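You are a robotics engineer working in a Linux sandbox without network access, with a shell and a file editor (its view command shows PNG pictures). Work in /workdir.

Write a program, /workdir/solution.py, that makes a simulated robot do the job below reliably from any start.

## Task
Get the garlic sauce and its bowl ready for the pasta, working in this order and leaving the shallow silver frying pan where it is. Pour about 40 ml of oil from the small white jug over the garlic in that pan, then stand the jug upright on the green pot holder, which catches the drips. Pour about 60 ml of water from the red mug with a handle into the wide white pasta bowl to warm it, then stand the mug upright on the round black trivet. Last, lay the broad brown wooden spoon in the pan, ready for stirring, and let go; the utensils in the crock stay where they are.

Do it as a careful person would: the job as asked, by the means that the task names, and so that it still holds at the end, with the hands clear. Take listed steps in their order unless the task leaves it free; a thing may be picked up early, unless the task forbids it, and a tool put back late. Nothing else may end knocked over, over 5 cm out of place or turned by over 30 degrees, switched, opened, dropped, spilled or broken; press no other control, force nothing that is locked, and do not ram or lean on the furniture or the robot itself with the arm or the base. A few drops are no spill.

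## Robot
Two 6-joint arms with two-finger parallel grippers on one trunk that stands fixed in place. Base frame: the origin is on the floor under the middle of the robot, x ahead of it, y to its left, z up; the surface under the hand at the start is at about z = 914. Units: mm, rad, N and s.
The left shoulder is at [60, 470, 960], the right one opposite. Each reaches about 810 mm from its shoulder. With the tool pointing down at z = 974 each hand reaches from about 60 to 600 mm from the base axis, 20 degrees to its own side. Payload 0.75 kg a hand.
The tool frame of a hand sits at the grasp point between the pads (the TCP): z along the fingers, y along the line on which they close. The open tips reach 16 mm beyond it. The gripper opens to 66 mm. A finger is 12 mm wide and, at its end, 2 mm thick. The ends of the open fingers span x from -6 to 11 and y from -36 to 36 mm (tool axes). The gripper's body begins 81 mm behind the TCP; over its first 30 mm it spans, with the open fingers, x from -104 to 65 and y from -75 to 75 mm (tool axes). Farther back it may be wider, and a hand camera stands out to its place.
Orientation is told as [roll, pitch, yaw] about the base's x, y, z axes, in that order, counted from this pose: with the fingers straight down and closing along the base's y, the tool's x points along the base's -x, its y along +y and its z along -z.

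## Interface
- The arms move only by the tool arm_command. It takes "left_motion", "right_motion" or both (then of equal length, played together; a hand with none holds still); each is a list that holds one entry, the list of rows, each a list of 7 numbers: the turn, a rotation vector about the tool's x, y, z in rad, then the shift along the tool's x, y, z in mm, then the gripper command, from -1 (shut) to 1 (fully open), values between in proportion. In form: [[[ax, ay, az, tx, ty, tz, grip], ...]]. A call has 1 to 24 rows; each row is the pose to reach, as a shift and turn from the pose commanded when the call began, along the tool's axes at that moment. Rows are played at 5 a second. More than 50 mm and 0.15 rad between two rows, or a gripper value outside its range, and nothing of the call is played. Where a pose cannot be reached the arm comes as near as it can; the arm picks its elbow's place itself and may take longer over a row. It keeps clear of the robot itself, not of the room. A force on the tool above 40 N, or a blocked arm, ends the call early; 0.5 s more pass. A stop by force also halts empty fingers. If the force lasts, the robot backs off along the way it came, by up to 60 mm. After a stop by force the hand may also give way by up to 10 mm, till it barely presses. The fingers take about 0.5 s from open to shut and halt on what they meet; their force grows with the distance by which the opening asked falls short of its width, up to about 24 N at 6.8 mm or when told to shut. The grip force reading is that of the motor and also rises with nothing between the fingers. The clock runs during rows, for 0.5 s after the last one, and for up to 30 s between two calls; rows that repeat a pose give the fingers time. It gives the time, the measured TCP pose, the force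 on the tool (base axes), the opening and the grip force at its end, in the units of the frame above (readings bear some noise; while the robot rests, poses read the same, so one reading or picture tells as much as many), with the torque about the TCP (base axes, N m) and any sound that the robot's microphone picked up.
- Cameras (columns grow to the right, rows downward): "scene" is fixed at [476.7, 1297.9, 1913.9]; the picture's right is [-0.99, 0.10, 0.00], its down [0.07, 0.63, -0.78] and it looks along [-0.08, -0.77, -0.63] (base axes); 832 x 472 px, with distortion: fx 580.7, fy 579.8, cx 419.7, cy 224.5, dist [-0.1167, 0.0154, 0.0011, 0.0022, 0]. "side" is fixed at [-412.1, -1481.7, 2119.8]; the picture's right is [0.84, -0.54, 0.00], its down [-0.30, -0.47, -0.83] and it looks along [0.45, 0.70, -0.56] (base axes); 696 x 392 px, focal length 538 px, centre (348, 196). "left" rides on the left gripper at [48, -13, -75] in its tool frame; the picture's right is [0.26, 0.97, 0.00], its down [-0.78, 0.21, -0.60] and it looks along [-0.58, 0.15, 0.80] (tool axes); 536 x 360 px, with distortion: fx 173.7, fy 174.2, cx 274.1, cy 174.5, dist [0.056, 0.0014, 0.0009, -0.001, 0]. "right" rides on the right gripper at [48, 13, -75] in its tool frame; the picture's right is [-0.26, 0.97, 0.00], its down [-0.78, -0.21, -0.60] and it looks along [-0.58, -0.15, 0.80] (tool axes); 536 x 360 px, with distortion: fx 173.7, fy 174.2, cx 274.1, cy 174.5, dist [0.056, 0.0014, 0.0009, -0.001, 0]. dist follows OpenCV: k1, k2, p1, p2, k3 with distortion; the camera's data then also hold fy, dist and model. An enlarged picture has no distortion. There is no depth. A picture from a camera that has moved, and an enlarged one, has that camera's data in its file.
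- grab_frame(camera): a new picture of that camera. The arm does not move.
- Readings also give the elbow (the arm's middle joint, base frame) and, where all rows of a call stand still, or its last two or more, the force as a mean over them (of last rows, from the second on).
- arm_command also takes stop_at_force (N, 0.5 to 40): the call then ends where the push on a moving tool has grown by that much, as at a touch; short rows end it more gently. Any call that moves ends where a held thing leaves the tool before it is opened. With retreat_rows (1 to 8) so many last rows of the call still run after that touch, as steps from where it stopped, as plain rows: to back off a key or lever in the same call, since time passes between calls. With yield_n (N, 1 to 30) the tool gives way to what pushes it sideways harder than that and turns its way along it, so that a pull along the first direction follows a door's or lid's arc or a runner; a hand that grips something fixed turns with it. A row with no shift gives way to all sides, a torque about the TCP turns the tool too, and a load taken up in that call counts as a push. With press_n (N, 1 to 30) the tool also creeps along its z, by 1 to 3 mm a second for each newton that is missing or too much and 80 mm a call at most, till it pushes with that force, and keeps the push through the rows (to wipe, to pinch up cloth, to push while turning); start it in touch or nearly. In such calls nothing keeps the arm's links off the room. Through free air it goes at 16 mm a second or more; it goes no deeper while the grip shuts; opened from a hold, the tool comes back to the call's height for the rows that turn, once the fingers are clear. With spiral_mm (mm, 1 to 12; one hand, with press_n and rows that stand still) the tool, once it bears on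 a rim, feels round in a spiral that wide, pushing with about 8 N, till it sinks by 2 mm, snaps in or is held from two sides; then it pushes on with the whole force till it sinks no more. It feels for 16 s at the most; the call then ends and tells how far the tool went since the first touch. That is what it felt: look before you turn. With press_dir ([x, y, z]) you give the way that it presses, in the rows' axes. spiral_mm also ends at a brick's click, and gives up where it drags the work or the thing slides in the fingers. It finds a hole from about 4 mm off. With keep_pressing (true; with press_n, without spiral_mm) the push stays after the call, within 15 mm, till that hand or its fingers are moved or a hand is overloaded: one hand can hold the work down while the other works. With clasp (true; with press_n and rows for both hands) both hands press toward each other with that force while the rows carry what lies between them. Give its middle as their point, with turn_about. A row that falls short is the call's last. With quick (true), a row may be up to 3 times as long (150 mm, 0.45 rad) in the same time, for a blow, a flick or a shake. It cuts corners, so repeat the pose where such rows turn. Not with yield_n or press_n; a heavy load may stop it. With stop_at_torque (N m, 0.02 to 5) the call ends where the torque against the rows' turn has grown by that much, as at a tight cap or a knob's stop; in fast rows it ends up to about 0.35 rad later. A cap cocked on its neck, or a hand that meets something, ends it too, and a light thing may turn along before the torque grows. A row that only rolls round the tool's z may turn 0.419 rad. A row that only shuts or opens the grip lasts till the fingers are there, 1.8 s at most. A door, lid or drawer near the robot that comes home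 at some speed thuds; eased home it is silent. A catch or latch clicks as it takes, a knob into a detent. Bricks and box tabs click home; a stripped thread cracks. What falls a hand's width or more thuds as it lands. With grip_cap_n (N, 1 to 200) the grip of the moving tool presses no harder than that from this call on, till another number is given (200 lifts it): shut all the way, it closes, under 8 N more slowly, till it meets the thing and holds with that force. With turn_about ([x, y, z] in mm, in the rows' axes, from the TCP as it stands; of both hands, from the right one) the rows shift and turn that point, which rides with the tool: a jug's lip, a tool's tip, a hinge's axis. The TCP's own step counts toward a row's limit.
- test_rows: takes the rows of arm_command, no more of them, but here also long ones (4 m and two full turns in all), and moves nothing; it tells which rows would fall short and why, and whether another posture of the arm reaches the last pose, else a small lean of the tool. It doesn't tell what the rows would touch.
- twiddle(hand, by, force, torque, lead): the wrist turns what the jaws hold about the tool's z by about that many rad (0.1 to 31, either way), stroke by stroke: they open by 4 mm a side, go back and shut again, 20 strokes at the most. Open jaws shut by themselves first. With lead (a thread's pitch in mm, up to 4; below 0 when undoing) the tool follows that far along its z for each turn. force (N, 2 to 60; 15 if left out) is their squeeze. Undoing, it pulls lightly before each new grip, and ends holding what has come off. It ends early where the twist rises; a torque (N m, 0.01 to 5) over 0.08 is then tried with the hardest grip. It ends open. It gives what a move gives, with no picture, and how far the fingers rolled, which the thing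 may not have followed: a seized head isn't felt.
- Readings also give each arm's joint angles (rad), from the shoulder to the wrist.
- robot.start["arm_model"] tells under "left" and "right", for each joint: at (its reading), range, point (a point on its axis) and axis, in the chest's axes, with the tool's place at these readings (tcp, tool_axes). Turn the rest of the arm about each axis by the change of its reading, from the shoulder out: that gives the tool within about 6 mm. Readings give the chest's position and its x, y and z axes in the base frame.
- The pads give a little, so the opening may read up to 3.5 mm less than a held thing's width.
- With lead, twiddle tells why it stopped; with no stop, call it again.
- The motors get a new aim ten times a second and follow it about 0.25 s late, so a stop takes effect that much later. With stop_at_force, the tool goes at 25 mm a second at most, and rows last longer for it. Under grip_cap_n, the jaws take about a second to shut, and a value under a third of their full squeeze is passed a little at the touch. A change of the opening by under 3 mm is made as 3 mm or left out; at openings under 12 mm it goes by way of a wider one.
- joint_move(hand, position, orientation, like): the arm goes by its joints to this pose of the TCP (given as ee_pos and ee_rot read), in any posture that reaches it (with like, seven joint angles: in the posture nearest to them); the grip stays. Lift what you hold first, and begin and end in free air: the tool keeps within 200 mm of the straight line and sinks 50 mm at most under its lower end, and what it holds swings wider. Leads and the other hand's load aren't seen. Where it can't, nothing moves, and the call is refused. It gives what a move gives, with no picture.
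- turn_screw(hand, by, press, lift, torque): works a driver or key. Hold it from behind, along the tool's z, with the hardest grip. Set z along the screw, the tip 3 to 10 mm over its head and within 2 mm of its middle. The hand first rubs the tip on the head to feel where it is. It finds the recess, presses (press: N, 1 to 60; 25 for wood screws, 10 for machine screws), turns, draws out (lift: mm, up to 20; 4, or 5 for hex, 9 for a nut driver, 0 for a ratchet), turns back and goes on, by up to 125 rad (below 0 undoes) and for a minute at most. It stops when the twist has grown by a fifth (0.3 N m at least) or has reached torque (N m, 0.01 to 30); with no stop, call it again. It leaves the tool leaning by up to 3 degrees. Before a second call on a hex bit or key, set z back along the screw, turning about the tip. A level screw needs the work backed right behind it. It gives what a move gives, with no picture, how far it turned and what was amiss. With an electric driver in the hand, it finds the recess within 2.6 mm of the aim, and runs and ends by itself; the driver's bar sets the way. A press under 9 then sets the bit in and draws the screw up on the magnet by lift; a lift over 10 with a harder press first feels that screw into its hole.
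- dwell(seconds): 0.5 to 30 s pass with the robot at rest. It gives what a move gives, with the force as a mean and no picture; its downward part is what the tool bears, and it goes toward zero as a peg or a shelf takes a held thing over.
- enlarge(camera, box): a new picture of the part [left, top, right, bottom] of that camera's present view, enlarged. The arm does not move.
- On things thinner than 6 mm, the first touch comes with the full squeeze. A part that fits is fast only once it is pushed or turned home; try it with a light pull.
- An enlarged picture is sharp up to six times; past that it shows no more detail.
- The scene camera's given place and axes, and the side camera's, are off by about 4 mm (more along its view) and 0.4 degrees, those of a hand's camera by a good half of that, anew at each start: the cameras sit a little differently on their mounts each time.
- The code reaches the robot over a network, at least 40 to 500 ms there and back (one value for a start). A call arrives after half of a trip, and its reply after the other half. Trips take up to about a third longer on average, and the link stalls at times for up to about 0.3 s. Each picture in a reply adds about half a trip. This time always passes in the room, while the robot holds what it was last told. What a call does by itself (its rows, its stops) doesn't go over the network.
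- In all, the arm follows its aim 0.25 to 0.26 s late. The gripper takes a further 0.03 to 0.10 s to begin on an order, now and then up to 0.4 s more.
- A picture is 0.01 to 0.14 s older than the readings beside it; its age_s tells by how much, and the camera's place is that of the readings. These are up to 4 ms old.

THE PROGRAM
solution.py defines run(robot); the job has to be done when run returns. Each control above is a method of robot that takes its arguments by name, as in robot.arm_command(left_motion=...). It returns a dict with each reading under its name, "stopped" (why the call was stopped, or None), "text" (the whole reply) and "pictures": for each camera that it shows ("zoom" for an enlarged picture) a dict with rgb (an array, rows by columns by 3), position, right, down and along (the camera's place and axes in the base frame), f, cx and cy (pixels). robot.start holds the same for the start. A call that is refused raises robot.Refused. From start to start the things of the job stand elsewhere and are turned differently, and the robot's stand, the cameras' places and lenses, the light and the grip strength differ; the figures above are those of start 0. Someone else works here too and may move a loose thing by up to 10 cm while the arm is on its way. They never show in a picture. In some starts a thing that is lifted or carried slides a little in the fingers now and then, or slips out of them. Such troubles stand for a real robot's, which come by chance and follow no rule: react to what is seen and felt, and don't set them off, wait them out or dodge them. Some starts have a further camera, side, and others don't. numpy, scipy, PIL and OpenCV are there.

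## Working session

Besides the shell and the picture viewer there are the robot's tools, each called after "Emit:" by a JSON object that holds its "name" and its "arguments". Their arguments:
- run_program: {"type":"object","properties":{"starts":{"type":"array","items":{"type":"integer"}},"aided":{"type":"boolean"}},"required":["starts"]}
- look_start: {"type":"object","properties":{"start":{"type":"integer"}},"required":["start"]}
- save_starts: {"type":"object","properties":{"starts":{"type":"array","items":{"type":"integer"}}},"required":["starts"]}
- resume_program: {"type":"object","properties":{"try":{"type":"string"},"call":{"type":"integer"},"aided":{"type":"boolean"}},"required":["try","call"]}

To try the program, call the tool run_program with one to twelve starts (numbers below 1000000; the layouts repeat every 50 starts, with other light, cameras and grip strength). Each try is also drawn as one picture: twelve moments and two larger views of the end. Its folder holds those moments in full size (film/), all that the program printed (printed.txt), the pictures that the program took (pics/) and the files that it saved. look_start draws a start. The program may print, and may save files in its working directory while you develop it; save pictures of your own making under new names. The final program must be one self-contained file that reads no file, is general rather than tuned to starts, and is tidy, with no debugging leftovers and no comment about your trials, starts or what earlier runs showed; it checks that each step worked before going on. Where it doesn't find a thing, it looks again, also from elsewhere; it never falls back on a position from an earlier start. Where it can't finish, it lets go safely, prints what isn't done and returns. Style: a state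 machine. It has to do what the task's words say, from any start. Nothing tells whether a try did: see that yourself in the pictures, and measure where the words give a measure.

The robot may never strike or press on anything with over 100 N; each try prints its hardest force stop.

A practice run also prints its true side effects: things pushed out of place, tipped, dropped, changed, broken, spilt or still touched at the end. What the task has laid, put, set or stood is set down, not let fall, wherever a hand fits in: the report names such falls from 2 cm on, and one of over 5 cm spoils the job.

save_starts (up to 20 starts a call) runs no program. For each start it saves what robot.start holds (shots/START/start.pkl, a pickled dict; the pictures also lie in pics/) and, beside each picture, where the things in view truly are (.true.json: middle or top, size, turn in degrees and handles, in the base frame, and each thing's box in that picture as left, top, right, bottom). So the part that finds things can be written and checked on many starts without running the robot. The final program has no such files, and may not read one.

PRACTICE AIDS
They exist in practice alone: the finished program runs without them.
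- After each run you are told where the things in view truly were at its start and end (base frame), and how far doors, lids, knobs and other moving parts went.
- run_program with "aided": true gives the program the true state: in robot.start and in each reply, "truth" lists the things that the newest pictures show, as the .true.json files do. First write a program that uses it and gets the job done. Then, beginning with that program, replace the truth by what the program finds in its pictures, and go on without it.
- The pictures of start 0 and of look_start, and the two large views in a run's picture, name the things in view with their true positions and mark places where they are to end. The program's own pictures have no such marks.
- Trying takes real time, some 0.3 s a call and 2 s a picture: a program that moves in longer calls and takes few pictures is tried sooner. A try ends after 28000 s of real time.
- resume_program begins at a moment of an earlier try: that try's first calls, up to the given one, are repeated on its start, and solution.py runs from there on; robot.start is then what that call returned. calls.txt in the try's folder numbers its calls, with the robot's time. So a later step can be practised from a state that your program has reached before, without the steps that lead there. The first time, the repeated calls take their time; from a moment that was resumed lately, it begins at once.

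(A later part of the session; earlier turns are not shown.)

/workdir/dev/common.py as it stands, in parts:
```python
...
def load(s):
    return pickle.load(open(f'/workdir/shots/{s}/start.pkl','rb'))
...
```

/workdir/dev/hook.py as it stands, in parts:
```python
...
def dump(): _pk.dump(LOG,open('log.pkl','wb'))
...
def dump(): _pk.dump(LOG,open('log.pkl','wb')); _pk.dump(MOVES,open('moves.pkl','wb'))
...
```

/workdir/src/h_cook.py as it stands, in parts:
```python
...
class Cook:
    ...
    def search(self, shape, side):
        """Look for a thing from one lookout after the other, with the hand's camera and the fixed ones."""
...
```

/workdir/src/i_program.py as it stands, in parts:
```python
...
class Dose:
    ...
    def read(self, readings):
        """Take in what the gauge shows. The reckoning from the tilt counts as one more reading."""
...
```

```bash
cd /workdir; cat src/f_plan.py; cat dev/hook.py dev/mk.sh dev/lib.py dev/ss.sh
```

```text
# ---------------------------------------------------------------- planning

# Balls (x, y, z, radius) that cover the hand, in tool axes. The first six are the fingers.
HAND_BALLS = np.array([(0, s * y, z, r) for y, z, r in ((16, 6, 11), (22, -22, 18), (28, -52, 26)) for s in (1, -1)]
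                      + [(x, s * y, -95, r) for x, y, r in ((14, 61, 22), (-14, 61, 22), (0, 22, 31)) for s in (1, -1)]
                      + [(-93, 0, -122, 37), (-55, 0, -112, 30), (54, 0, -95, 27), (0, 0, -135, 40), (0, 0, -175, 40),
                         (0, 0, -215, 45)], float)
SLIM_HAND = HAND_BALLS[6:] - [0, 0, 0, 5]    # for flat things, beside which the fingers have to go right down
PAD = pose(position=-3.2 * X)    # the TCP, seen from the middle of the pads
# A block is an upright slab with round ends: x0, y0, x1, y1, radius, bottom, top.
# Always there are the worktop, the robot's plate and its camera pole.
FIXED = [(1200, -2000, 1200, 2000, 1000, 0, COUNTER), (0, -2000, 0, 2000, 400, 0, PLATE), (-204, 0, -204, 0, 50, 0, 2000)]
# What stands around the work, measured from the pan's middle: the pots on the back burners, their handles,
# the free burner, the spoon rest, and the things along the wall.
BACKGROUND = np.array([(250, 6, 250, 6, 110, 0, 1042), (222, -435, 222, -435, 104, 0, 1128), (93, -477, 93, -393, 10, 1030, 1048),
                       (186, 99, 149, 180, 22, 0, 1044), (183, -84, 142, -243, 14, 1005, 1045), (0, -435, 0, -435, 125, 0, 945),
                       (234, -245, 234, -245, 70, 0, 945), (245, 245, 245, 245, 45, 0, 962), (380, 200, 380, 1000, 110, 0, 1110)], float)
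FRONT_EDGE = 187    # from the pan's middle to the worktop's edge
PAN_HANDLE = np.array([(-60, -115, -147, -277, 16, 0, 1024)], float)
Pinches = namedtuple("Pinches", "grasps costs sights")
Pour = namedtuple("Pour", "lip heading spot rise pull first")
Leg = namedtuple("Leg", "planner grasp pour place")
Stands = namedtuple("Stands", "frames costs")
NOWHERE = Stands(np.zeros((0, 4, 4)), np.zeros(0))


def blocks_at(blocks, place):
    return list(blocks + np.r_[place[:2, 3], place[:2, 3], 0, 0, 0])


def blocks_of(shape, place, hollow):
    """The blocks that a thing takes up. The pan counts as full to the rim unless it is to be hollow."""
    x, y, z = place[:3, 3]
    if isinstance(shape, Utensil):
        ends = apply(place, [130 * X, -145 * X])
        return [(*ends[:, :2].ravel(), 30, 0, ends[:, 2].max() + 15)]
    blocks = [(x, y, x, y, shape.reach, 0, z + shape.height + 3)]
    if isinstance(shape, Vessel):
        blocks.append((x, y, *apply(place, 68 * X)[:2], 9, 0, z + shape.height - 7))
    if shape is PAN and hollow:
        rim = apply(place, polar(shape.reach - 6, around(10)))[:, :2]
        blocks = [(*a, *b, 6, 0, z + shape.height) for a, b in zip(rim, np.roll(rim, 1, 0))] + [(x, y, x, y, shape.reach, 0, z + shape.floor)]
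    return blocks + (blocks_at(PAN_HANDLE, place) if shape is PAN else [])


def ball_clearance(centres, radii, blocks):
    """The least free distance of each set of balls from the blocks."""
    start, span = blocks[:, :2], blocks[:, 2:4] - blocks[:, :2]
    offset = centres[..., None, :2] - start
    along = np.clip((offset * span).sum(-1) / ((span ** 2).sum(-1) + 1e-9), 0, 1)
    aside = norm(offset - along[..., None] * span, axis=-1) - blocks[:, 4]
    above = np.maximum(blocks[:, 5] - centres[..., 2:], centres[..., 2:] - blocks[:, 6])
    distance = np.where((aside > 0) & (above > 0), np.hypot(aside, above), np.maximum(aside, above))
    return (distance.min(-1) - radii).min(-1)


def arm_clearance(side, joints, tools, blocks, balls=HAND_BALLS):
    elbow, wrist = np.moveaxis(forward_kinematics(side, joints)[1][..., 1:, None, :], -3, 0)
    forearm = elbow + np.array([[0.3], [0.55], [0.8]]) * (wrist - elbow)
    hand = apply(tools.reshape(-1, 4, 4), balls[:, :3]).reshape(tools.shape[:-2] + (-1, 3))
    own_body = norm((hand - SHOULDER[side])[..., :2], axis=-1).min(-1) - 130
    return np.minimum(own_body, ball_clearance(np.concatenate([hand, forearm], -2), np.r_[balls[:, 3], [42] * 3], blocks))


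def load_clearance(thing, frames, blocks):
    return ball_clearance(apply(frames.reshape(-1, 4, 4), thing.skin), 7, blocks).reshape(frames.shape[:-2])


def rim_pinch(vessel, azimuth, lean, flip):
    """The tool's pose, in the vessel's axes, with one finger inside the wall and one outside."""
    depth, radius = np.interp(abs(lean), (0, 0.75, 0.9), (35, 23.5, 18)), vessel.profile(vessel.height - 10) - vessel.wall / 2 - 1
    sunk = depth - 16 * np.cos(lean) - 6 * abs(np.sin(lean))
    tool = pose(spin(X, lean) @ spin(Z, np.pi / 2) @ DOWN @ spin(Z, np.pi * flip), [radius, 0, vessel.height - sunk]) @ PAD
    slant = (vessel.profile(vessel.height) - vessel.profile(vessel.height - depth - 5)) / depth
    return pose(spin(Z, azimuth)) @ turned(tool, min(1.5 * slant, 0) * Y, apply(tool, 7 * Z))


def lips_for(vessel, grasp, eye):
    """The places on the rim to pour over with this grasp, and their costs.

    They lie across from the pinch, or the weight would twist the vessel in the fingers, and in view of the hand's camera.
    """
    away = bearing(grasp[:3, 3]) + np.pi
    lips = np.pi + np.linspace(-0.5, 0.5, 7) if vessel.spout else away + np.linspace(-0.25, 0.25, 3)
    points = vessel.inner_wall(np.arange(25, 65, 10)[:, None, None], lips[:, None] + np.linspace(-1.5, 1.5, 13))
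    view = (vessel.open_to(points, apply(grasp, eye)) & ~behind_fingers(apply(inv(grasp), points), eye, 5)).mean((0, 2))
    twist = abs(wrap(lips - away))
    usable = (view > 0.05) & (abs(wrap(lips)) > 0.9) & (twist < 0.7) & (np.pi - tilt_of(grasp) < vessel.most_lean + 0.12)
    return lips[usable], (12 * ramp(view, 0.35, 0.1) ** 1.5 + 3 * twist)[usable]


def rim_pinches(vessel, eye):
    """All usable pinches, each with its cost and the further cost of pouring with it."""
    finger = np.array([(s * (6 + (16 - z) / 4), y, z) for s in (-1, 0, 1) for y in (-22, -12, -2, 2, 12, 22) for z in (16, 6, -4, -16)])
    pinches = []
    for lean in np.linspace(-0.9, 0.9, 13):
        for flip in (0, 1):
            for azimuth in around(24):
                grasp = rim_pinch(vessel, azimuth, lean, flip)
                beside_handle = norm(apply(grasp, finger)[:, None] - vessel.handle, axis=-1).min() > 12
                seen_from_above = apply(grasp, eye)[2] > vessel.height + 24
                if beside_handle and seen_from_above and (not vessel.spout or abs(azimuth) < 1.9):
                    cost = 3 * max(abs(lean) - 0.3, 0) + 15 * max(abs(lean) - vessel.most_lean, 0) + 0.6 * abs(azimuth) * bool(vessel.spout)
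                    pinches.append((grasp, cost, lips_for(vessel, grasp, eye)[1].min(initial=np.inf)))
    return Pinches(*map(np.array, zip(*pinches)))


def edge_pinches(utensil):
    """Pinches from edge to edge, from either face. A pinch that leans across lets the utensil roll in the fingers."""
    pinches = []
    for face, flip, across, along in product((0, np.pi), (0, np.pi), (0, 0.07, -0.07, 0.13, -0.13, 0.2, -0.2, 0.33, -0.33), np.linspace(-0.45, 0.45, 7)):
        grasp = utensil.hold @ pose(spin(X, face + across) @ spin(Y, along) @ DOWN @ spin(Z, flip))
        pinches.append((grasp @ pose(position=(27 * abs(across) - 7) * Z) @ PAD, min(500 * across ** 2, 21) + abs(along), 0.0))
    return Pinches(*map(np.array, zip(*pinches)))


def homeward(side, position):
    return unit((SHOULDER[side] - position) * [1, 1, 0])


def hover(tools, height=45):
    """The poses from which the fingers slide along their length to these."""
    return shifted(tools, -tools[..., :3, 2] * height / np.maximum(-tools[..., 2:3, 2], 0.6))


def level(thing, frame):
    return upright(frame) if isinstance(thing, Vessel) else frame


def can_slide(thing, place):
    return isinstance(thing, Utensil) or place[2, 3] == COUNTER


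def tilted(vessel, pour, tilt):
    """The vessel's pose at a tilt: from the first tilt on, its lip is over the spot and all of it above the spot."""
    lip, heading, spot, rise, pull, first = (np.asarray(part) for part in pour)
    rotation = spin(Z, heading) @ spin(Y, tilt) @ spin(Z, -lip)
    heights = np.linspace(0, vessel.height, 11)
    edge = vessel.radius(vessel.height, lip)
    drop = (np.multiply.outer(np.cos(tilt), vessel.height - heights)
            + np.asarray(np.sin(tilt))[..., None] * (vessel.profile(heights) - edge[..., None])).max(-1)
    position = spot + np.maximum(drop, rise)[..., None] * Z + ramp(tilt, first, 0.0)[..., None] * pull
    return pose(rotation, position - (rotation @ polar(edge, lip, vessel.height)[..., None])[..., 0])


def tilting(vessel, pour, tool, in_tool, tilt, speed):
    """The tool's poses, one a row, that lead from this one along the pour's path to a tilt, and rest there."""
    now = tilt_of(tool @ in_tool)
    return tilted(vessel, pour, np.r_[np.linspace(now, tilt, int(abs(tilt - now) / speed) + 2)[1:], [tilt] * 3]) @ inv(in_tool)


class Planner:
    """Finds poses and ways for one arm and one thing among the others. `care` scales the margins that it demands."""

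    def __init__(self, arm, thing, blocks, care):
        self.arm, self.thing, self.blocks, self.care = arm, thing, blocks, care
        self.balls = HAND_BALLS if isinstance(thing, Vessel) else SLIM_HAND

    def margin(self, tools, frames=None, stride=0.7, pouring=False):
        """For each row of tool poses, with the thing's poses: 1 where all is roomy, below 0 where the row can't be passed through."""
        joints, slack = self.arm.joints_for(tools)
        slack = np.minimum(slack, joints[..., 2] - (0.85 if pouring else 0.68) - 0.07 * self.care)    # a straight elbow reads false forces
        if pouring:
            slack = np.minimum(slack, (LONGEST_LEVER + 5 - lever(self.arm.side, joints)) / 60)
        steady = abs(np.diff(joints, axis=-2)).max((-1, -2), initial=0) < stride
        margin = np.array(np.where(steady, np.minimum((slack.min(-1) - 0.08 * self.care) / 0.3, 1), -1))
        open_rows = margin > 0
        if open_rows.any():
            free = arm_clearance(self.arm.side, joints[open_rows], tools[open_rows], self.blocks, self.balls).min(-1)
            if frames is not None:
                free = np.minimum(free, load_clearance(self.thing, frames[open_rows], self.blocks).min(-1, initial=99) + 4)
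            margin[open_rows] = np.minimum(margin[open_rows], (free - 8 - 6 * self.care) / 15)
        return margin

    def holds(self, grasps, frames):
        """What it costs to take or leave the thing with each grasp at each of these poses."""
        costs = []
        for grasp in grasps:
            tools = frames @ grasp
            margin = self.margin(np.stack([hover(tools), tools], 1))
            costs.append(np.where(margin > 0, 1.5 * (1 - margin), np.inf))
        return np.array(costs)

    def pours(self, grasp, target, place, tilts):
        """Ways to pour into the target with this grasp over this range of tilts, with their costs, the best first."""
        vessel = self.thing
        (lips, sights), home = lips_for(vessel, grasp, self.arm.mount[:3, 3]), homeward(self.arm.side, place[:3, 3])
        if not len(lips):
            return []
        k, heading, aside, rise = (a.reshape(-1, 1) for a in np.meshgrid(range(len(lips)), around(30), target.aims, [20, 50, 80]))
        spot = apply(place, (target.height + 20) * Z) + aside[..., None] * home + polar(target.lead, heading)
        options = Pour(lips[k], heading, spot, rise, 0 * spot, tilts[0] + 0 * heading)
        cost = (aside / 40 + rise / 50 + sights[k])[:, 0]
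        frames = tilted(vessel, options, np.array(tilts))
        margin = self.margin(frames @ grasp, frames, stride=2.5, pouring=True)
        best = np.repeat([k for k in np.argsort(cost - 1.5 * margin) if margin[k] > 0][:30], 4)
        if not len(best):
            return []
        pull = np.resize([0, 70, 140, 210], len(best))
        options = Pour(*(part[best] for part in options))._replace(pull=pull[:, None, None] * home)
        frames = tilted(vessel, options, np.linspace(0, tilts[1], 13))
        margin = self.margin(frames @ grasp, frames, stride=0.45, pouring=True)
        cost = cost[best] + pull / 300 + 1.5 * (1 - margin)
        return [(cost[k], Pour(*(part[k, 0] for part in options))) for k in np.argsort(cost) if margin[k] > 0]

    def route(self, grasp, start, end):
        """Poses that carry the thing from start to end, over or round the things between. A vessel is levelled first."""
        def raised(frame, height, pull):
            rise = max(height - frame[2, 3], 0)
            pull *= ramp(rise + max(frame[2, 3] - COUNTER - 40, 0), 0, 40)
            return shifted(level(self.thing, frame), rise * Z + pull * homeward(self.arm.side, frame[:3, 3]))

        turn = difference(start, end)[2]
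        for height in COUNTER + np.array([0, 130] if apart(start, end) < 30 else [130, 160, 90, 50, 185]):
            for leave, arrive, bow in ((0, 0, 0), (50, 0, 0), (0, 50, 0), (60, 60, 0), (130, 30, 0), (30, 130, 0), (130, 70, 0),
                                       (130, 130, 0), (40, 40, 90), (40, 40, -90)):
                first, last = raised(start, height, leave), raised(end, height, arrive)
                span = (last - first)[:3, 3]
                for angle in (turn, turn - 2 * np.pi * np.sign(turn)):
                    middle = nudged(first, np.r_[angle / 2 * Z, span / 2 + bow * unit(np.cross(Z, span))])
                    corners = [start, first, middle, last, end]
                    frames = np.concatenate([between(a, b, 14, 0.07) for a, b in zip(corners, corners[1:])])
                    if isinstance(self.thing, Vessel):    # at both ends it is bound to be near to what it rests on
                        free = shifted(frames, np.outer(np.maximum(COUNTER + 40 - frames[:, 2, 3], 0), Z))
                    else:
                        free = frames[np.minimum(*(norm((frames - rest)[:, :3, 3], axis=1) for rest in (start, end))) > 58]
                    if self.margin((frames[min(2, len(frames) - 1):] @ grasp)[None], free[None], stride=0.35)[0] > 0:
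                        return frames
        return None

    def slide(self, tool, place, front):
        """The steps of the straight way that brings the pinched thing best into the open and within easy reach.

        A vessel slides on the counter, a utensil goes just above the bars of the stove; both stay behind the front edge.
        """
        side, rise = self.arm.side, 0 if isinstance(self.thing, Vessel) else 16
        lengths = np.arange(0, 131, 2.5)
        steps = polar(lengths, bearing(homeward(side, place[:3, 3])) + around(20)[:, None], rise)
        tools = shifted(tool, steps)
        joints, slack = self.arm.joints_for(tools)
        free = np.min([load_clearance(self.thing, shifted(place, steps + 4 * rise * Z), self.blocks[1:]) - 25,
                       arm_clearance(side, joints, tools, self.blocks, self.balls) - 8, place[0, 3] + steps[..., 0] - front - 55], 0)
        reached = np.logical_and.accumulate((free >= min(free[0, 0] - 1, 0)) & (slack >= min(slack[0, 0], 0)), axis=1)
        costs = np.maximum(norm(place[:3, 3] + steps - SHOULDER[side], axis=-1), 430) - 2 * np.minimum(free, rise * 2) + lengths / 10
        way, end = np.unravel_index(np.where(reached, costs, np.inf).argmin(), costs.shape)
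        return steps[way, :end + 1]

    def linked(self, grasp, start, pours, stands):
        """The cheapest of the pours and of the stands that routes join up: the cost and the leg."""
        costs = stands.costs + self.holds([grasp], stands.frames)[0]
        for pour_cost, pour in pours[:9:3]:
            middle = start if pour is None else tilted(self.thing, pour, 0.0)
            if pour is None or self.route(grasp, start, middle) is not None:
                turns = abs(wrap(bearing(stands.frames[:, :3, 0]) - bearing(middle[:3, 0])))
                for k in np.argsort(costs + 0.15 * turns)[:4]:
                    if costs[k] < np.inf and self.route(grasp, middle, stands.frames[k]) is not None:
                        return pour_cost + costs[k], Leg(self, grasp, pour, stands.frames[k])
        return np.inf, None


def standing(vessel, spots, costs, blocks):
    """The poses in which the vessel has room on the spots, and their costs."""
    frames = pose(spin(Z, around(24)), spots[:, None]).reshape(-1, 4, 4)
    room = load_clearance(vessel, shifted(frames, 30 * Z), blocks) > 14
    return Stands(frames[room], np.repeat(costs, 24)[room])


def lying(utensil, pan, place, blocks):
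    """The poses in which the utensil has room with its tip on the pan's floor and its handle on the rim; flat is best."""
    tip, half_length, half_thickness = 80, utensil.hull[:, 0].max(), 4
    slope = np.arctan2(pan.height - pan.floor, pan.reach + tip)
    rolls = np.radians(np.add.outer([0, 180], [0, 15, -15, 30, -30, 50, -50, 70, -70])).ravel()
    lies = pose(spin(Y, slope), tip * X) @ pose(spin(X, rolls), -half_length * X)
    lies = shifted(lies, np.outer(pan.floor + half_thickness - apply(lies, utensil.hull)[..., 2].min(1), Z))
    frames = (place @ pose(spin(Z, around(24)))[:, None] @ lies).reshape(-1, 4, 4)
    roomy = load_clearance(utensil, frames, blocks) > 12
    return Stands(frames[roomy], np.tile(8 * np.sin(rolls) ** 2, 24)[roomy])


def next_leg(planners, start, goals, rests, pouring, held):
    """The first leg of the cheapest way to take the thing, pour from it if that is still to do, and leave it on a goal.

    A leg is all that one grasp does. Between legs the thing stands on one of the rests.
    `held` is the grasp with which the first planner's hand holds it already, if it does.
    """
    frames = np.concatenate([goals.frames, rests.frames])
    sets = [(planner, planner.arm.pinches(planner.thing)) for planner in planners if held is None or len(rests.frames)]
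    if held is not None:
        sets.insert(0, (planners[0], Pinches(held[None], np.zeros(1), np.zeros(1))))
    owners = [planner for planner, pinches in sets for _ in pinches.costs]
    grasps, costs, sights = (np.concatenate(parts) for parts in zip(*(pinches for _, pinches in sets)))
    holds = np.vstack([planner.holds(pinches.grasps, np.concatenate([start[None], frames])) for planner, pinches in sets])
    takes, holds = holds[:, 0] + costs if held is None else np.r_[0, costs[1:] + np.inf], holds[:, 1:]
    pause = np.r_[goals.costs + 9, rests.costs + 5]
    ends = np.r_[goals.costs, rests.costs + np.inf]
    ends = np.minimum(ends, pause + (holds + (costs + (holds + ends).min(1, initial=np.inf))[:, None]).min(0))
    finishes = (holds + ends).min(1, initial=np.inf)
    arrivals = (takes[:, None] + holds).min(0) + pause
    detours = (holds + arrivals).min(1, initial=np.inf) + costs if pouring else np.inf + costs
    bounds = np.minimum(takes, detours) + finishes
    sights = sights if pouring else 0 * costs
    least, best = np.inf, None
    for g in np.argsort(bounds + sights):
        if bounds[g] + sights[g] + 1.5 * bool(pouring) >= least:
            break
        onward = pause + holds[g] + costs[g] + finishes[g]
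        taker = g if takes[g] <= detours[g] else (takes[:, None] + holds + onward).min(1).argmin()
        if takes[taker] == np.inf:
            continue
        pours = owners[g].pours(grasps[g], *pouring) if pouring else [(0, None)]
        if not pours or bounds[g] + pours[0][0] >= least:
            continue
        if takes[g] <= detours[g]:
            cost, leg = owners[g].linked(grasps[g], start, pours, Stands(frames, takes[g] + ends))
        else:
            cost, leg = owners[taker].linked(grasps[taker], start, [(pours[0][0], None)], Stands(frames, takes[taker] + onward))
            takes[taker] += 0 if leg else np.inf
        if cost < least:
            least, best = cost, leg
    return least, best



# ---- development hook
import pickle as _pk, time as _time
np.set_printoptions(precision=2,suppress=True,linewidth=170)
LOG=[]; STATE={'tag':'','truth':None,'arms':{}}
_pic0=Link.picture; _move0=Link.move
def _pic(self,camera,box=None):
    reply = self.robot.grab_frame(camera=camera) if box is None else self.robot.enlarge(camera=camera, box=box)
    d=dict(reply["pictures"][camera if box is None else "zoom"]); p=Picture(d)
    d['rgb']=cv2.imencode('.png',d['rgb'])[1]
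    LOG.append(dict(tag=STATE['tag'],camera=camera,zoom=box is not None,pic=d,truth=reply.get('truth'),read={k:v for k,v in self.readings.items() if k not in('pictures','truth','text')},errors={s:a.errors.copy() for s,a in STATE['arms'].items()},mount={s:a.mount for s,a in STATE['arms'].items()}))
    p.index=len(LOG)-1
    return p
Link.picture=_pic
_init0=Arm.__init__
def _init(self,link,side): _init0(self,link,side); STATE['arms'][side]=self
Arm.__init__=_init
def dump(): _pk.dump(LOG,open('log.pkl','wb'))
def truth_of(link): 
    return {t['name']:t for t in link.robot.dwell(seconds=.5)['truth']}
def axis_of(t,off):
    a=np.radians(t['yaw']); return pose(spin(Z,a),[*(np.array(t['centre'][:2])-off*np.array([np.cos(a),np.sin(a)])),t['foot_top_z'][0]])

NOTES=[]
_NF=open('notes.txt','w',buffering=1)
def note(*a,picture=None,shape=None,frame=None,**kw):
    print('%3d %4.0f'%(len(MOVES),_time.process_time()),*[np.round(x,3) if isinstance(x,float) else x for x in a],'' if picture is None else '#%d'%picture.index,file=_NF)
    if picture is not None: LOG[picture.index].update(pose=picture.pose.copy(),shape=getattr(shape,'name',None),frame=frame,note=a[0],**kw)
MOVES=[]
def _move(self,control,**arguments):
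    r=_move0(self,control,**arguments)
    MOVES.append(dict(control=control,args=arguments,tag=STATE['tag'],npic=len(LOG),read={k:v for k,v in self.readings.items() if k not in('pictures','truth','text')},truth=self.readings.get('truth'),load={s:a.load and (a.load[0].name,a.load[1]) for s,a in STATE['arms'].items()},before={s:a.command for s,a in STATE['arms'].items()}))
    return r
Link.move=_move
def dump(): _pk.dump(LOG,open('log.pkl','wb')); _pk.dump(MOVES,open('moves.pkl','wb'))
def describe(p):
    if p is None: return None
    G=p.grasp; v=p.planner.thing; txt='%5s '%p.planner.arm.side
    if p.place is None: return txt+'mere grasp %s'%G[:3,2]
    if v is SPOON: return txt+'axis %s cam %.0f place %s yaw %.0f'%(G[:3,2],apply(G,p.planner.arm.mount[:3,3])[0],p.place[:3,3],np.degrees(bearing(p.place[:3,0])))
    txt+='az %4.0f lean %.2f sight %.1f'%(np.degrees(bearing(G[:3,3])),np.arccos(-G[2,2]),lips_for(v,G,p.planner.arm.mount[:3,3])[1].min(initial=9))
    if p.pour: txt+=' lip %4.0f head %4.0f spot %s rise %.0f pull %3.0f'%(np.degrees(wrap(p.pour.lip-bearing(G[:3,3]))),np.degrees(p.pour.heading),p.pour.spot.round(),p.pour.rise,norm(p.pour.pull))
    return txt+' place %s'%p.place[:3,3].round()
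run2=run
def run(robot):
    try: run2(robot)
    except Exception:
        import traceback; traceback.print_exc(limit=-2,file=__import__('sys').stdout)
    dump()
#!/bin/sh
cd /workdir; cat src/[a-y]_*.py dev/hook.py dev/$1 > solution.py; python3 dev/chk.py solution.py
import sys,glob,pickle,time
sys.path.insert(0,'/workdir/dev')
for _f in sorted(glob.glob('/workdir/src/[a-y]_*.py')): exec(compile(open(_f).read(),_f,'exec'))
from common import *
np.set_printoptions(precision=2,suppress=True,linewidth=170)
def axis_of(t,off):
    a=np.radians(t['yaw']); return pose(spin(Z,a),[*(np.array(t['centre'][:2])-off*np.array([np.cos(a),np.sin(a)])),t['foot_top_z'][0]])
def tpose(T,v): return axis_of(T['milk jug'],17) if v is JUG else axis_of(T['mug'],19)
def dots(pic,P,col=(0,255,255),k=1,im=None,gam=.7):
    if im is None: im=cv2.resize((255*(pic.rgb/255.)**gam).astype(np.uint8),None,fx=k,fy=k,interpolation=cv2.INTER_CUBIC)
    for u in pic.project(P):
        if np.abs(u).max()<5000: cv2.circle(im,tuple(np.round(((u+.5)*k-.5)*8).astype(int)),7,col,-1,cv2.LINE_AA,3)
    return im
def show(pic,shape,T,**kw): return dots(pic,visible_outline(pic,shape,T).points,**kw)
def runlog(pat):
    d=sorted(glob.glob('/workdir/runs/'+pat))[-1]; L=pickle.load(open(d+'/log.pkl','rb'))
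    return L
def pic_of(l):
    d=dict(l['pic']); d['rgb']=cv2.imdecode(d['rgb'],1); return Picture(d)
def logtruth(L):
    T={}
    for l in L:
        for t in l['truth'] or []: T.setdefault(t['name'],t)
    return T
S10=[52,55,56,59,60,71,73,74,80,83]
class FakeLink:
    def __init__(s,L): s.L=L; s.cur=None
    def set(s,l): s.cur=l; s.readings=dict(l['read'])
    def picture(s,camera,box=None): return pic_of(s.cur)
def fake_arm(L,side):
    link=FakeLink(L); l=[l for l in L if l['camera']==side and not l['zoom']][0]; link.set(l); d=dict(l['pic']); d['rgb']=cv2.imdecode(d['rgb'],1)
    link.readings['pictures']={side:d}; return Arm(link,side)
def tplaces(T):
    def at(n,yaw=0,d=(0,0,0)): return pose(spin(Z,yaw),[*T[n]['centre'][:2],914])@pose(position=d)
    return {JUG:tpose(T,JUG),MUG:tpose(T,MUG),PAN:at('frying pan',0,(48,89,0)),BOWL:at('pasta bowl'),TRIVET:at('trivet'),HOLDER:at('pot holder',np.radians(T['pot holder']['yaw']),(0,-11,0))}
SH={s.name:s for s in (JUG,MUG,PAN,BOWL,TRIVET,HOLDER,SPOON)}
def lpic(l):
    p=pic_of(l)
    if 'pose' in l:
        p.pose=l['pose']
        if l['camera'] in SHOULDER:
            c=l['camera']; mount=l['mount'][c]; r=l['read']; rp=pose(Rotation.from_euler("xyz",r[c+'_ee_rot']).as_matrix()@DOWN,r[c+'_ee_pos'])
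            tool=p.pose@inv(pic_of(l).pose)@rp; p.tool=tool
            p.hidden=lambda q: behind_fingers(apply(inv(tool),q),mount[:3,3],r[c+'_finger_gap'])
    return p
def sheet(run,idx,name='a.png',n=3,w=420,mark=True,gam=.7):
    L=runlog(run) if isinstance(run,str) else run; ims=[]
    for i in idx:
        l=L[i]; p=lpic(l); k=w/max(p.size)
        im=cv2.resize((255*(p.rgb/255.)**gam).astype(np.uint8),None,fx=k,fy=k,interpolation=cv2.INTER_AREA)
        if mark and l.get('shape') in SH: im=show(p,SH[l['shape']],l['frame'],k=k,im=im)
        ims.append(label(im,i))
    save(name,grid(ims,n))
exec('def describe'+open('/workdir/dev/hook.py').read().split('def describe')[1].split('run2=run')[0])
VERBOSE=[]
def note(*a,**k):
    if VERBOSE: print(*a)
#!/bin/sh
# very short summary of runs
for d in /workdir/runs/$1*; do echo "== $d $(tail -1 $d/calls.txt | cut -d' ' -f2)s"; grep -e DOSE $d/notes.txt | cut -c15- | sed 's/  */ /g' | awk '{$NF=sprintf("%.0f",$NF); $(NF-1)=sprintf("%.0f",$(NF-1)); printf "%s; ",$0}'; echo; cut -c1-150 $d/printed.txt | head -${2:-8}; done
```

```bash
cd /workdir; cat dev/t87.py; echo ------; cat dev/t88.py; echo -----; cat dev/e16.py; cat dev/e22.py; echo ----; grep -n -e spoon runs/057_start128/notes.txt | cut -c1-190 | head -50
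```

```text
from lib import *
import re,os
# gather spoon views before the first shut of each run
D=[]
for d in sorted(glob.glob('/workdir/runs/0[3-9]*_start*')):
    if not os.path.exists(d+'/log.pkl') or int(os.path.basename(d)[:3])<38: continue
    s=int(d.split('start')[1])%50
    N=open(d+'/notes.txt').read()
    if 'examine spoon' not in N: continue
    N=N[N.index('examine spoon'):]; N=re.split(r' gap |STATE RECOVER',N)[0]
    idx=[int(x) for x in re.findall(r'spoon.*#(\d+)',N)]
    L=pickle.load(open(d+'/log.pkl','rb'))
    if len(idx)<3: continue
    c=np.array(truth(s)['frying pan']['centre'][:2])-[429,-192]
    T=pose(spin(Y,-np.radians(21))@spin(Z,np.pi/2),[588+c[0],-494+c[1],943])
    D.append(dict(name=os.path.basename(d),T=T,wide=L[idx[0]-1],views=[L[k] for k in idx]))
    print(D[-1]['name'][:3],d.split('start')[1],' '.join('%3.0f/%2.0f'%(np.degrees(-np.arcsin(l['frame'][0,2]*np.sign(l['frame'][2,2]))),np.degrees(np.arcsin(-l['frame'][2,0])))+('f' if l['frame'][2,2]<0 else '') for l in D[-1]['views'][:6]),(D[-1]['views'][-1]['frame']-T)[:3,3].round())
pickle.dump(D,open('spoonviews.pkl','wb'))
------
from lib import *
D=pickle.load(open('spoonviews.pkl','rb'))
def rp(F): return np.degrees(-np.arcsin(F[0,2]*np.sign(F[2,2]))),np.degrees(np.arcsin(-F[2,0]))
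def fitted(picture,start,size,roll=0.012):
    turns = np.column_stack([start[:3, :3].T * [[roll], [0.005], [0.005]], np.zeros((3, 3))])
    return fit_shape(picture, SPOON, start, size * np.vstack([turns, np.eye(6)[3:]]))
for v in (0,1):
  R=[]
  for d in D[::2]:
    l=d['views'][v]; p=lpic(l); row=[]
    for r0 in (3,33):
        F=l['frame']@pose(spin(X,np.radians(rp(l['frame'])[0]-r0)))
        f=fitted(p,F,8); a=[rp(f.pose)[0]]
        for k in range(6): f=fitted(p,f.pose,3,0.05); a.append(rp(f.pose)[0])
        row+=[a[0],a[1],a[3],a[6],f.support*100]
    R.append(row)
  R=np.array(R); print('view',v); print(R.mean(0),R.std(0)); print(R[:,[3,8]].round().astype(int).T)
-----
def run2(robot):
    p=Program(robot); p.jobs=p.jobs[2:]; p.job=p.jobs[0]; p.run()
def run2(robot):
    robot.start['pictures']={}
    for c in ('left','right','scene','side'):
        try: robot.start['pictures'].update(robot.grab_frame(camera=c)['pictures'])
        except robot.Refused: pass
    p=Program(robot); p.jobs[0].dose.poured=99; p.run()
----
163:109  108 examine spoon [ 573.07 -484.89  958.69] 0.498 0.959 [ 576.71 -480.43  951.61] [-0.39  0.25  0.89] #109
164:109  108 STATE PLAN spoon 
166:109  109 STATE APPROACH spoon 
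167:110  109 look spoon support 0.40 shift [ 0.31 -0.58  3.92  4.6  -5.51 -9.01] #110
168:110  109 STATE PLAN spoon 
171:110  112 STATE APPROACH spoon 
172:111  113 look spoon support 0.62 shift [ 2.28 -1.68 -0.14 -0.16  5.64 10.18] #111
173:111  113 STATE TAKE spoon 
174:113  113 look spoon support 0.63 shift [0.26 1.49 0.33 0.15 2.95 1.14] #112
176:115  113 look spoon support 0.62 shift [ 0.04  1.14  0.41  0.5   2.26 -0.16] #113
178:119  113 look spoon support 0.40 shift [ 0.27  0.73 -0.08  1.53  5.11 -0.03] #114
180:123  113 look spoon support 0.26 shift [0.15 0.97 0.04 2.22 1.54 1.72] #115
181:123  113 STATE RECOVER spoon 
182:124  113 STATE SURVEY spoon 
193:129  118 examine spoon [ 584.24 -487.85  939.  ] 0.612 0.988 [ 585.28 -489.42  940.27] [-0.05 -0.03  1.  ] #119
194:129  118 STATE PLAN spoon 
203:129  124 STATE RECOVER spoon 
204:129  124 STATE SURVEY spoon 
211:131  126 STATE PLAN spoon 
220:131  132 STATE RECOVER spoon 
221:131  132 STATE SURVEY spoon 
228:131  134 STATE PLAN spoon 
237:131  140 STATE RECOVER spoon 
238:131  140 STATE SURVEY spoon 
245:131  142 STATE PLAN spoon 
254:131  148 STATE RECOVER spoon 
255:131  148 STATE SURVEY spoon 
262:131  151 STATE PLAN spoon 
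271:131  157 STATE RECOVER spoon 
272:131  157 STATE SURVEY spoon 
279:131  160 STATE PLAN spoon 
288:131  166 STATE RECOVER spoon 
289:131  166 STATE SURVEY spoon 
296:131  169 STATE PLAN spoon 
305:131  175 STATE RECOVER spoon 
306:131  175 STATE SURVEY spoon 
313:131  178 STATE PLAN spoon 
322:131  184 STATE RECOVER spoon 
323:131  184 STATE SURVEY spoon 
330:131  187 STATE PLAN spoon 
339:131  193 STATE GIVE_UP spoon 
```

```bash
cd /workdir; cat dev/t71.py; ls runs | awk -F_ '{print $1}' | uniq -c | tail -22 | tr '\n' ' '; echo; sed -n '/STATE GAUGE mug/,/STATE PLAN mug/p' runs/057_start121/notes.txt | cut -c1-150
```

```text
from lib import *
import re
R={'jug':[], 'mug':[]}
for d in sorted(glob.glob('/workdir/runs/04[3-9]*')+glob.glob('/workdir/runs/05*')):
    v=None; pk=None; out=[]
    for l in open(d+'/notes.txt'):
        w=l.split()
        if w[2]=='STATE': v=w[4]
        if w[2]=='PEAK': pk=(float(w[3]),float(w[4]))
        if w[2]=='DOSE' and pk:
            r=np.nanmedian([float(x) for x in re.search(r'\[(.*)\]',l).group(1).split()]); V=SH[v]
            c=[V.capacity(np.pi,np.radians(t)) for t in pk]; R[v].append((r-c[0],r-c[1],pk[0]-pk[1])); out.append('%s %.0f/%+.1f %3.0f %3.0f'%(v[0],pk[0],pk[1]-pk[0],r-c[0],r-c[1])); pk=None
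    if out: print(d[14:],' | '.join(out))
for v in R: print(v,np.nanmean(R[v],0),np.nanstd(R[v],0))
      1 036       1 037       3 038       1 039       2 040       1 041       6 042       1 043       1 044       4 045       4 046       1 047       1 048       1 049       1 050       6 051       6 052       8 053       1 054       6 055       6 056       8 057 
 75   40 STATE GAUGE mug 
 76   41 in hand support 0.43 [ 0.62 -0.55 -0.03] tip [ 26.18 -24.95  78.03] tilt 11.6 gap 5.1 #73
 76   41 gauge 42 0.202 110.0 0.229 #74
 77   41 in hand support 0.44 [ 1.09  0.77 -2.56] tip [ 26.47 -24.38  77.  ] tilt 24.9 gap 4.8 #75
 77   41 gauge 52 0.434 162.0 0.232 #76
 78   41 in hand support 0.42 [ 0.51  0.07 -0.21] tip [ 26.38 -24.56  77.12] tilt 37.1 gap 4.8 #77
 78   41 gauge 62 0.647 108.0 0.255 #78
 78   41 DOSE [110.  110.5 109.5] 0.0 12 
 78   41 STATE POUR mug 
 78   42 moved? bowl 1.102 [0.46 0.48 0.16] [1.27 1.34] 
 80  142 in hand support 0.41 [0.6  0.33 0.82] tip [ 25.72 -24.95  76.26] tilt 68.8 gap 4.8 #82
 81  143 in hand support 0.40 [ 0.7  -0.44 -0.26] tip [ 25.68 -24.91  76.3 ] tilt 72.5 gap 4.8 #83
 82  143 PEAK 72.652 72.473 0.851 
 82  143 STATE GAUGE mug 
 83  143 in hand support 0.41 [ 0.34 -0.06 -1.  ] tip [ 26.21 -24.61  76.65] tilt 30.0 gap 4.8 #84
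 83  143 gauge 42 0.524 64.0 0.238 #85
 84  143 in hand support 0.42 [ 0.85 -0.51  1.41] tip [ 25.48 -25.24  76.99] tilt 41.2 gap 4.8 #86
 84  143 gauge 52 0.719 63.0 0.329 #87
 85  144 in hand support 0.43 [ 0.43  0.06 -0.37] tip [ 25.5  -25.09  77.29] tilt 50.3 gap 4.8 #88
 85  144 gauge 62 0.878 61.5 0.334 #89
 85  144 DOSE [64.  63.  61.5] 47.75 13.454 
 85  144 STATE POUR mug 
 85  144 moved? bowl 1.005 [0.39 0.47 0.14] [2.39 2.73] 
 86  144 in hand support 0.39 [ 0.62  0.7  -0.24] tip [ 25.63 -25.2   78.17] tilt 71.3 gap 4.8 #93
 87  145 in hand support 0.41 [0.9  0.08 0.19] tip [ 25.56 -25.08  78.33] tilt 74.0 gap 4.8 #94
 88  145 PEAK 75.215 74.16 0.701 
 88  145 STATE GAUGE mug 
 89  145 in hand support 0.44 [ 0.85 -0.54 -0.65] tip [ 25.8  -24.93  78.83] tilt 32.3 gap 4.8 #95
 89  145 gauge 42 0.564 35.5 0.591 #96
 90  145 in hand support 0.46 [ 0.25 -0.22  0.78] tip [ 25.37 -25.19  78.88] tilt 47.7 gap 4.5 #97
 90  145 gauge 52 0.833 36.5 0.571 #98
 91  146 in hand support 0.40 [ 0.97 -0.29 -0.11] tip [ 25.35 -25.19  79.18] tilt 59.8 gap 4.5 #99
 91  146 gauge 62 1.043 28.0 0.395 #100
 91  146 DOSE [37.  37.5 30.5] 73.0 -4.396 
 92  146 in hand support 0.46 [ 0.1  -1.15  0.05] tip [ 25.63 -25.15  79.41] tilt 1.0 gap 4.5 #101
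 92  146 STATE PLAN mug 
```

```bash
cd /workdir/dev; export OMP_NUM_THREADS=1; cat > t90.py <<'E'
from lib import *
import re,os
# gather in-hand sequences with pours
D=[]
for d in sorted(glob.glob('/workdir/runs/04[2-9]*')+glob.glob('/workdir/runs/05*')):
    if not os.path.exists(d+'/log.pkl'): continue
    N=open(d+'/notes.txt').read()
    if 'PEAK' not in N: continue
    L=pickle.load(open(d+'/log.pkl','rb')); seq=None; v=None; last=None
    for l in N.splitlines():
        w=l.split()
        if len(w)<3: continue
        m=re.search(r'#(\d+)',l)
        if w[2]=='STATE': v=w[4]
        if w[2]=='look': last=L[int(m.group(1))]
        if w[2]=='gap':
            seq=dict(name=d[14:],v=v,start=last,items=[]); D.append(seq)
        if seq is None: continue
        if w[2]=='in': seq['items'].append(('feel',L[int(m.group(1))]))
        if w[2]=='gauge': seq['items'].append(('gauge',L[int(m.group(1))]))
        if w[2]=='PEAK': seq['items'].append(('peak',float(w[3])))
        if w[2]=='DOSE': seq['items'].append(('dose',np.array([float(x) for x in re.search(r'\[(.*)\]',l).group(1).split()])))
D=[s for s in D if any(i[0]=='peak' for i in s['items'])]
pickle.dump(D,open('seqs.pkl','wb'))
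for s in D: print(s['name'],s['v'],''.join(i[0][0] for i in s['items']).replace('fg','G'))
E
python3 t90.py | awk '{printf "%s %s %s | ", $1,$2,$3} END{print ""}' | fold -w 200
```

```text
042_start1 jug fffffffffffffpffffffff | 042_start12 jug fffffffffffffpffffffff | 042_start18 jug fffffffffffffpffffffff | 042_start5 jug fffffffffffffpffffffff | 042_start9 jug fffffffffffffpffffffff 
| 043_start3 jug fffGGGdffpGGGdffpGGGdfff | 043_start3 mug fffGGGdffpGGGdffpGGGdfff | 044_start2 jug fffGGGdffpGGGdfff | 045_start16 jug fffGGGdffpGGGdffpGGGdfff | 045_start16 mug fffGGGdffpGGGdffpGGG
dfff | 045_start18 jug fffGGGdffpGGGdffpGGGdfff | 045_start18 mug fffGGGdffpGGGdffpGGGdfff | 045_start2 jug fffGGGdffpGGGdfff | 045_start30 jug fffGGGdffpGGGdfff | 045_start30 mug fffGGGdffpGGGdffpGGG
dfff | 046_start18 jug fffGGGdffpGGGdffpGGGdfff | 046_start18 mug fffGGGdffpGGGdffpGGGdfff | 046_start2 jug fffGGGdffpGGGdfff | 046_start24 jug fffGGGdffpGGGdffpGGGdfff | 046_start24 mug fffGGGdffpGGG
dffpGGGdffpGGGdfff | 046_start30 jug fffGGGdffpGGGdffpGGGdffpGGGdfff | 046_start30 mug fffGGGdffpGGGdffpGGGdffpGGGdfff | 048_start2 mug fffGGGdffpGGGdffpGGGdfff | 051_start11 mug fffGGGdffpGGGdffpGGGd
fff | 051_start13 mug fffGGGdffpGGGdffpGGGdfff | 051_start3 mug fffGGGdffpGGGdffpGGGdfff | 051_start5 mug fffGGGdffpGGGdffpGGGdfff | 051_start7 mug fffGGGdffpGGGdffpGGGdfff | 051_start9 mug fffGGGdffp
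GGGdffpGGGdfff | 052_start12 jug fffGGGdffpGGGdffpGGGdfff | 052_start12 mug fffGGGdffpGGGdffpGGGdfff | 052_start2 jug fffGGGdffpGGGdfff | 052_start2 mug fffGGGdffpGGGdffpGGGdfff | 052_start25 jug fffG
GGdffpGGGdffpGGGdfff | 052_start25 mug fffGGGdffpGGGdffpGGGdfff | 052_start30 jug fffGGGdffpGGGdffpGGGdfff | 052_start30 mug fffGGGdffpGGGdffpGGGdffpGGGdffpGGGdfff | 052_start34 jug fffGGGdffpGGGdffpG
GGdfff | 052_start34 mug fffGGGdffpGGGdffpGGGdfff | 052_start39 jug fffGGGdffpGGGdffpGGGdfff | 052_start39 mug fffGGGdffpGGGdffpGGGdffffGGGdffpGGGdfff | 053_start100 jug fffGGGdffpGGGdffpGGGdfff | 053
_start100 mug fffGGGdffpGGGdffpGGGdfff | 053_start101 jug fffGGGdffpGGGdffpGGGdfff | 053_start101 mug fffGGGdffpGGGdffpGGGdfff | 053_start104 jug fffGGGdffpGGGdffpGGGdfff | 053_start104 mug fffGGGdffp
GGGdffpGGGdfff | 053_start106 jug fffGGGdffpGGGdffpGGGdfff | 053_start106 mug fffGGGdffpGGGdfff | 053_start108 jug fffGGGdffpGGGdffpGGGdfff | 053_start108 mug fffGGGdffpGGGdffpGGGdfff | 053_start110 j
ug fffGGGdffpGGGdffpGGGdfff | 053_start110 mug fffGGGdffpGGGdfff | 053_start114 jug fffGGGdffpGGGdffpGGGdfff | 053_start115 jug fffGGGdffpGGGdffpGGGdfff | 055_start100 jug fffGGGdffpGGGdffpGGGdfff | 0
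55_start100 mug fffGGGdffpGGGdffpGGGdfff | 055_start101 jug fffGGGdffpGGGdffpGGGdfff | 055_start101 mug fffGGGdffpGGGdffpGGGdffpGGGdfff | 055_start114 jug fffGGGdffpGGGdffpGGGdfff | 055_start114 mug f
ffGGGdffpGGGdffpGGGdfff | 055_start115 jug fffGGGdffpGGGdffpGGGdfff | 055_start115 mug fffGGGdffpGGGdffpGGGdfff | 055_start117 jug fffGGGdffpGGGdffpGGGdffpGGGdffpGGGdfff | 055_start117 mug fffGGGdffpG
GGdffpGGGdffpGGGdffpGGGdfff | 055_start119 jug fffGGGdffpGGGdffpGGGdfff | 055_start119 mug fffGGGdffpGGGdffpGGGdfff | 057_start102 jug fffGGGdffpGGGdffpGGGdfff | 057_start102 mug fffGGGdffpGGGdffpGGGd
ffpGGGdfff | 057_start120 jug fffGGGdffpGGGdffpGGGdfff | 057_start120 mug fffGGGdffpGGGdffpGGGdfff | 057_start121 jug fffGGGdffpGGGdffpGGGdfff | 057_start121 mug fffGGGdffpGGGdffpGGGdfff | 057_start12
2 jug fffGGGdffpGGGdffpGGGdfff | 057_start122 mug fffGGGdffpGGGdffpGGGdfff | 057_start123 jug fffGGGdffpGGGdffpGGGdfff | 057_start123 mug fffGGGdffpGGGdffpGGGdfff | 057_start126 jug fffGGGdffpGGGdffpG
GGdfff | 057_start126 mug fffGGGdffpGGGdffpGGGdfff | 057_start128 jug fffGGGdffpGGGdffpGGGdfff | 057_start128 mug fffGGGdffpGGGdffpGGGdfff | 
```

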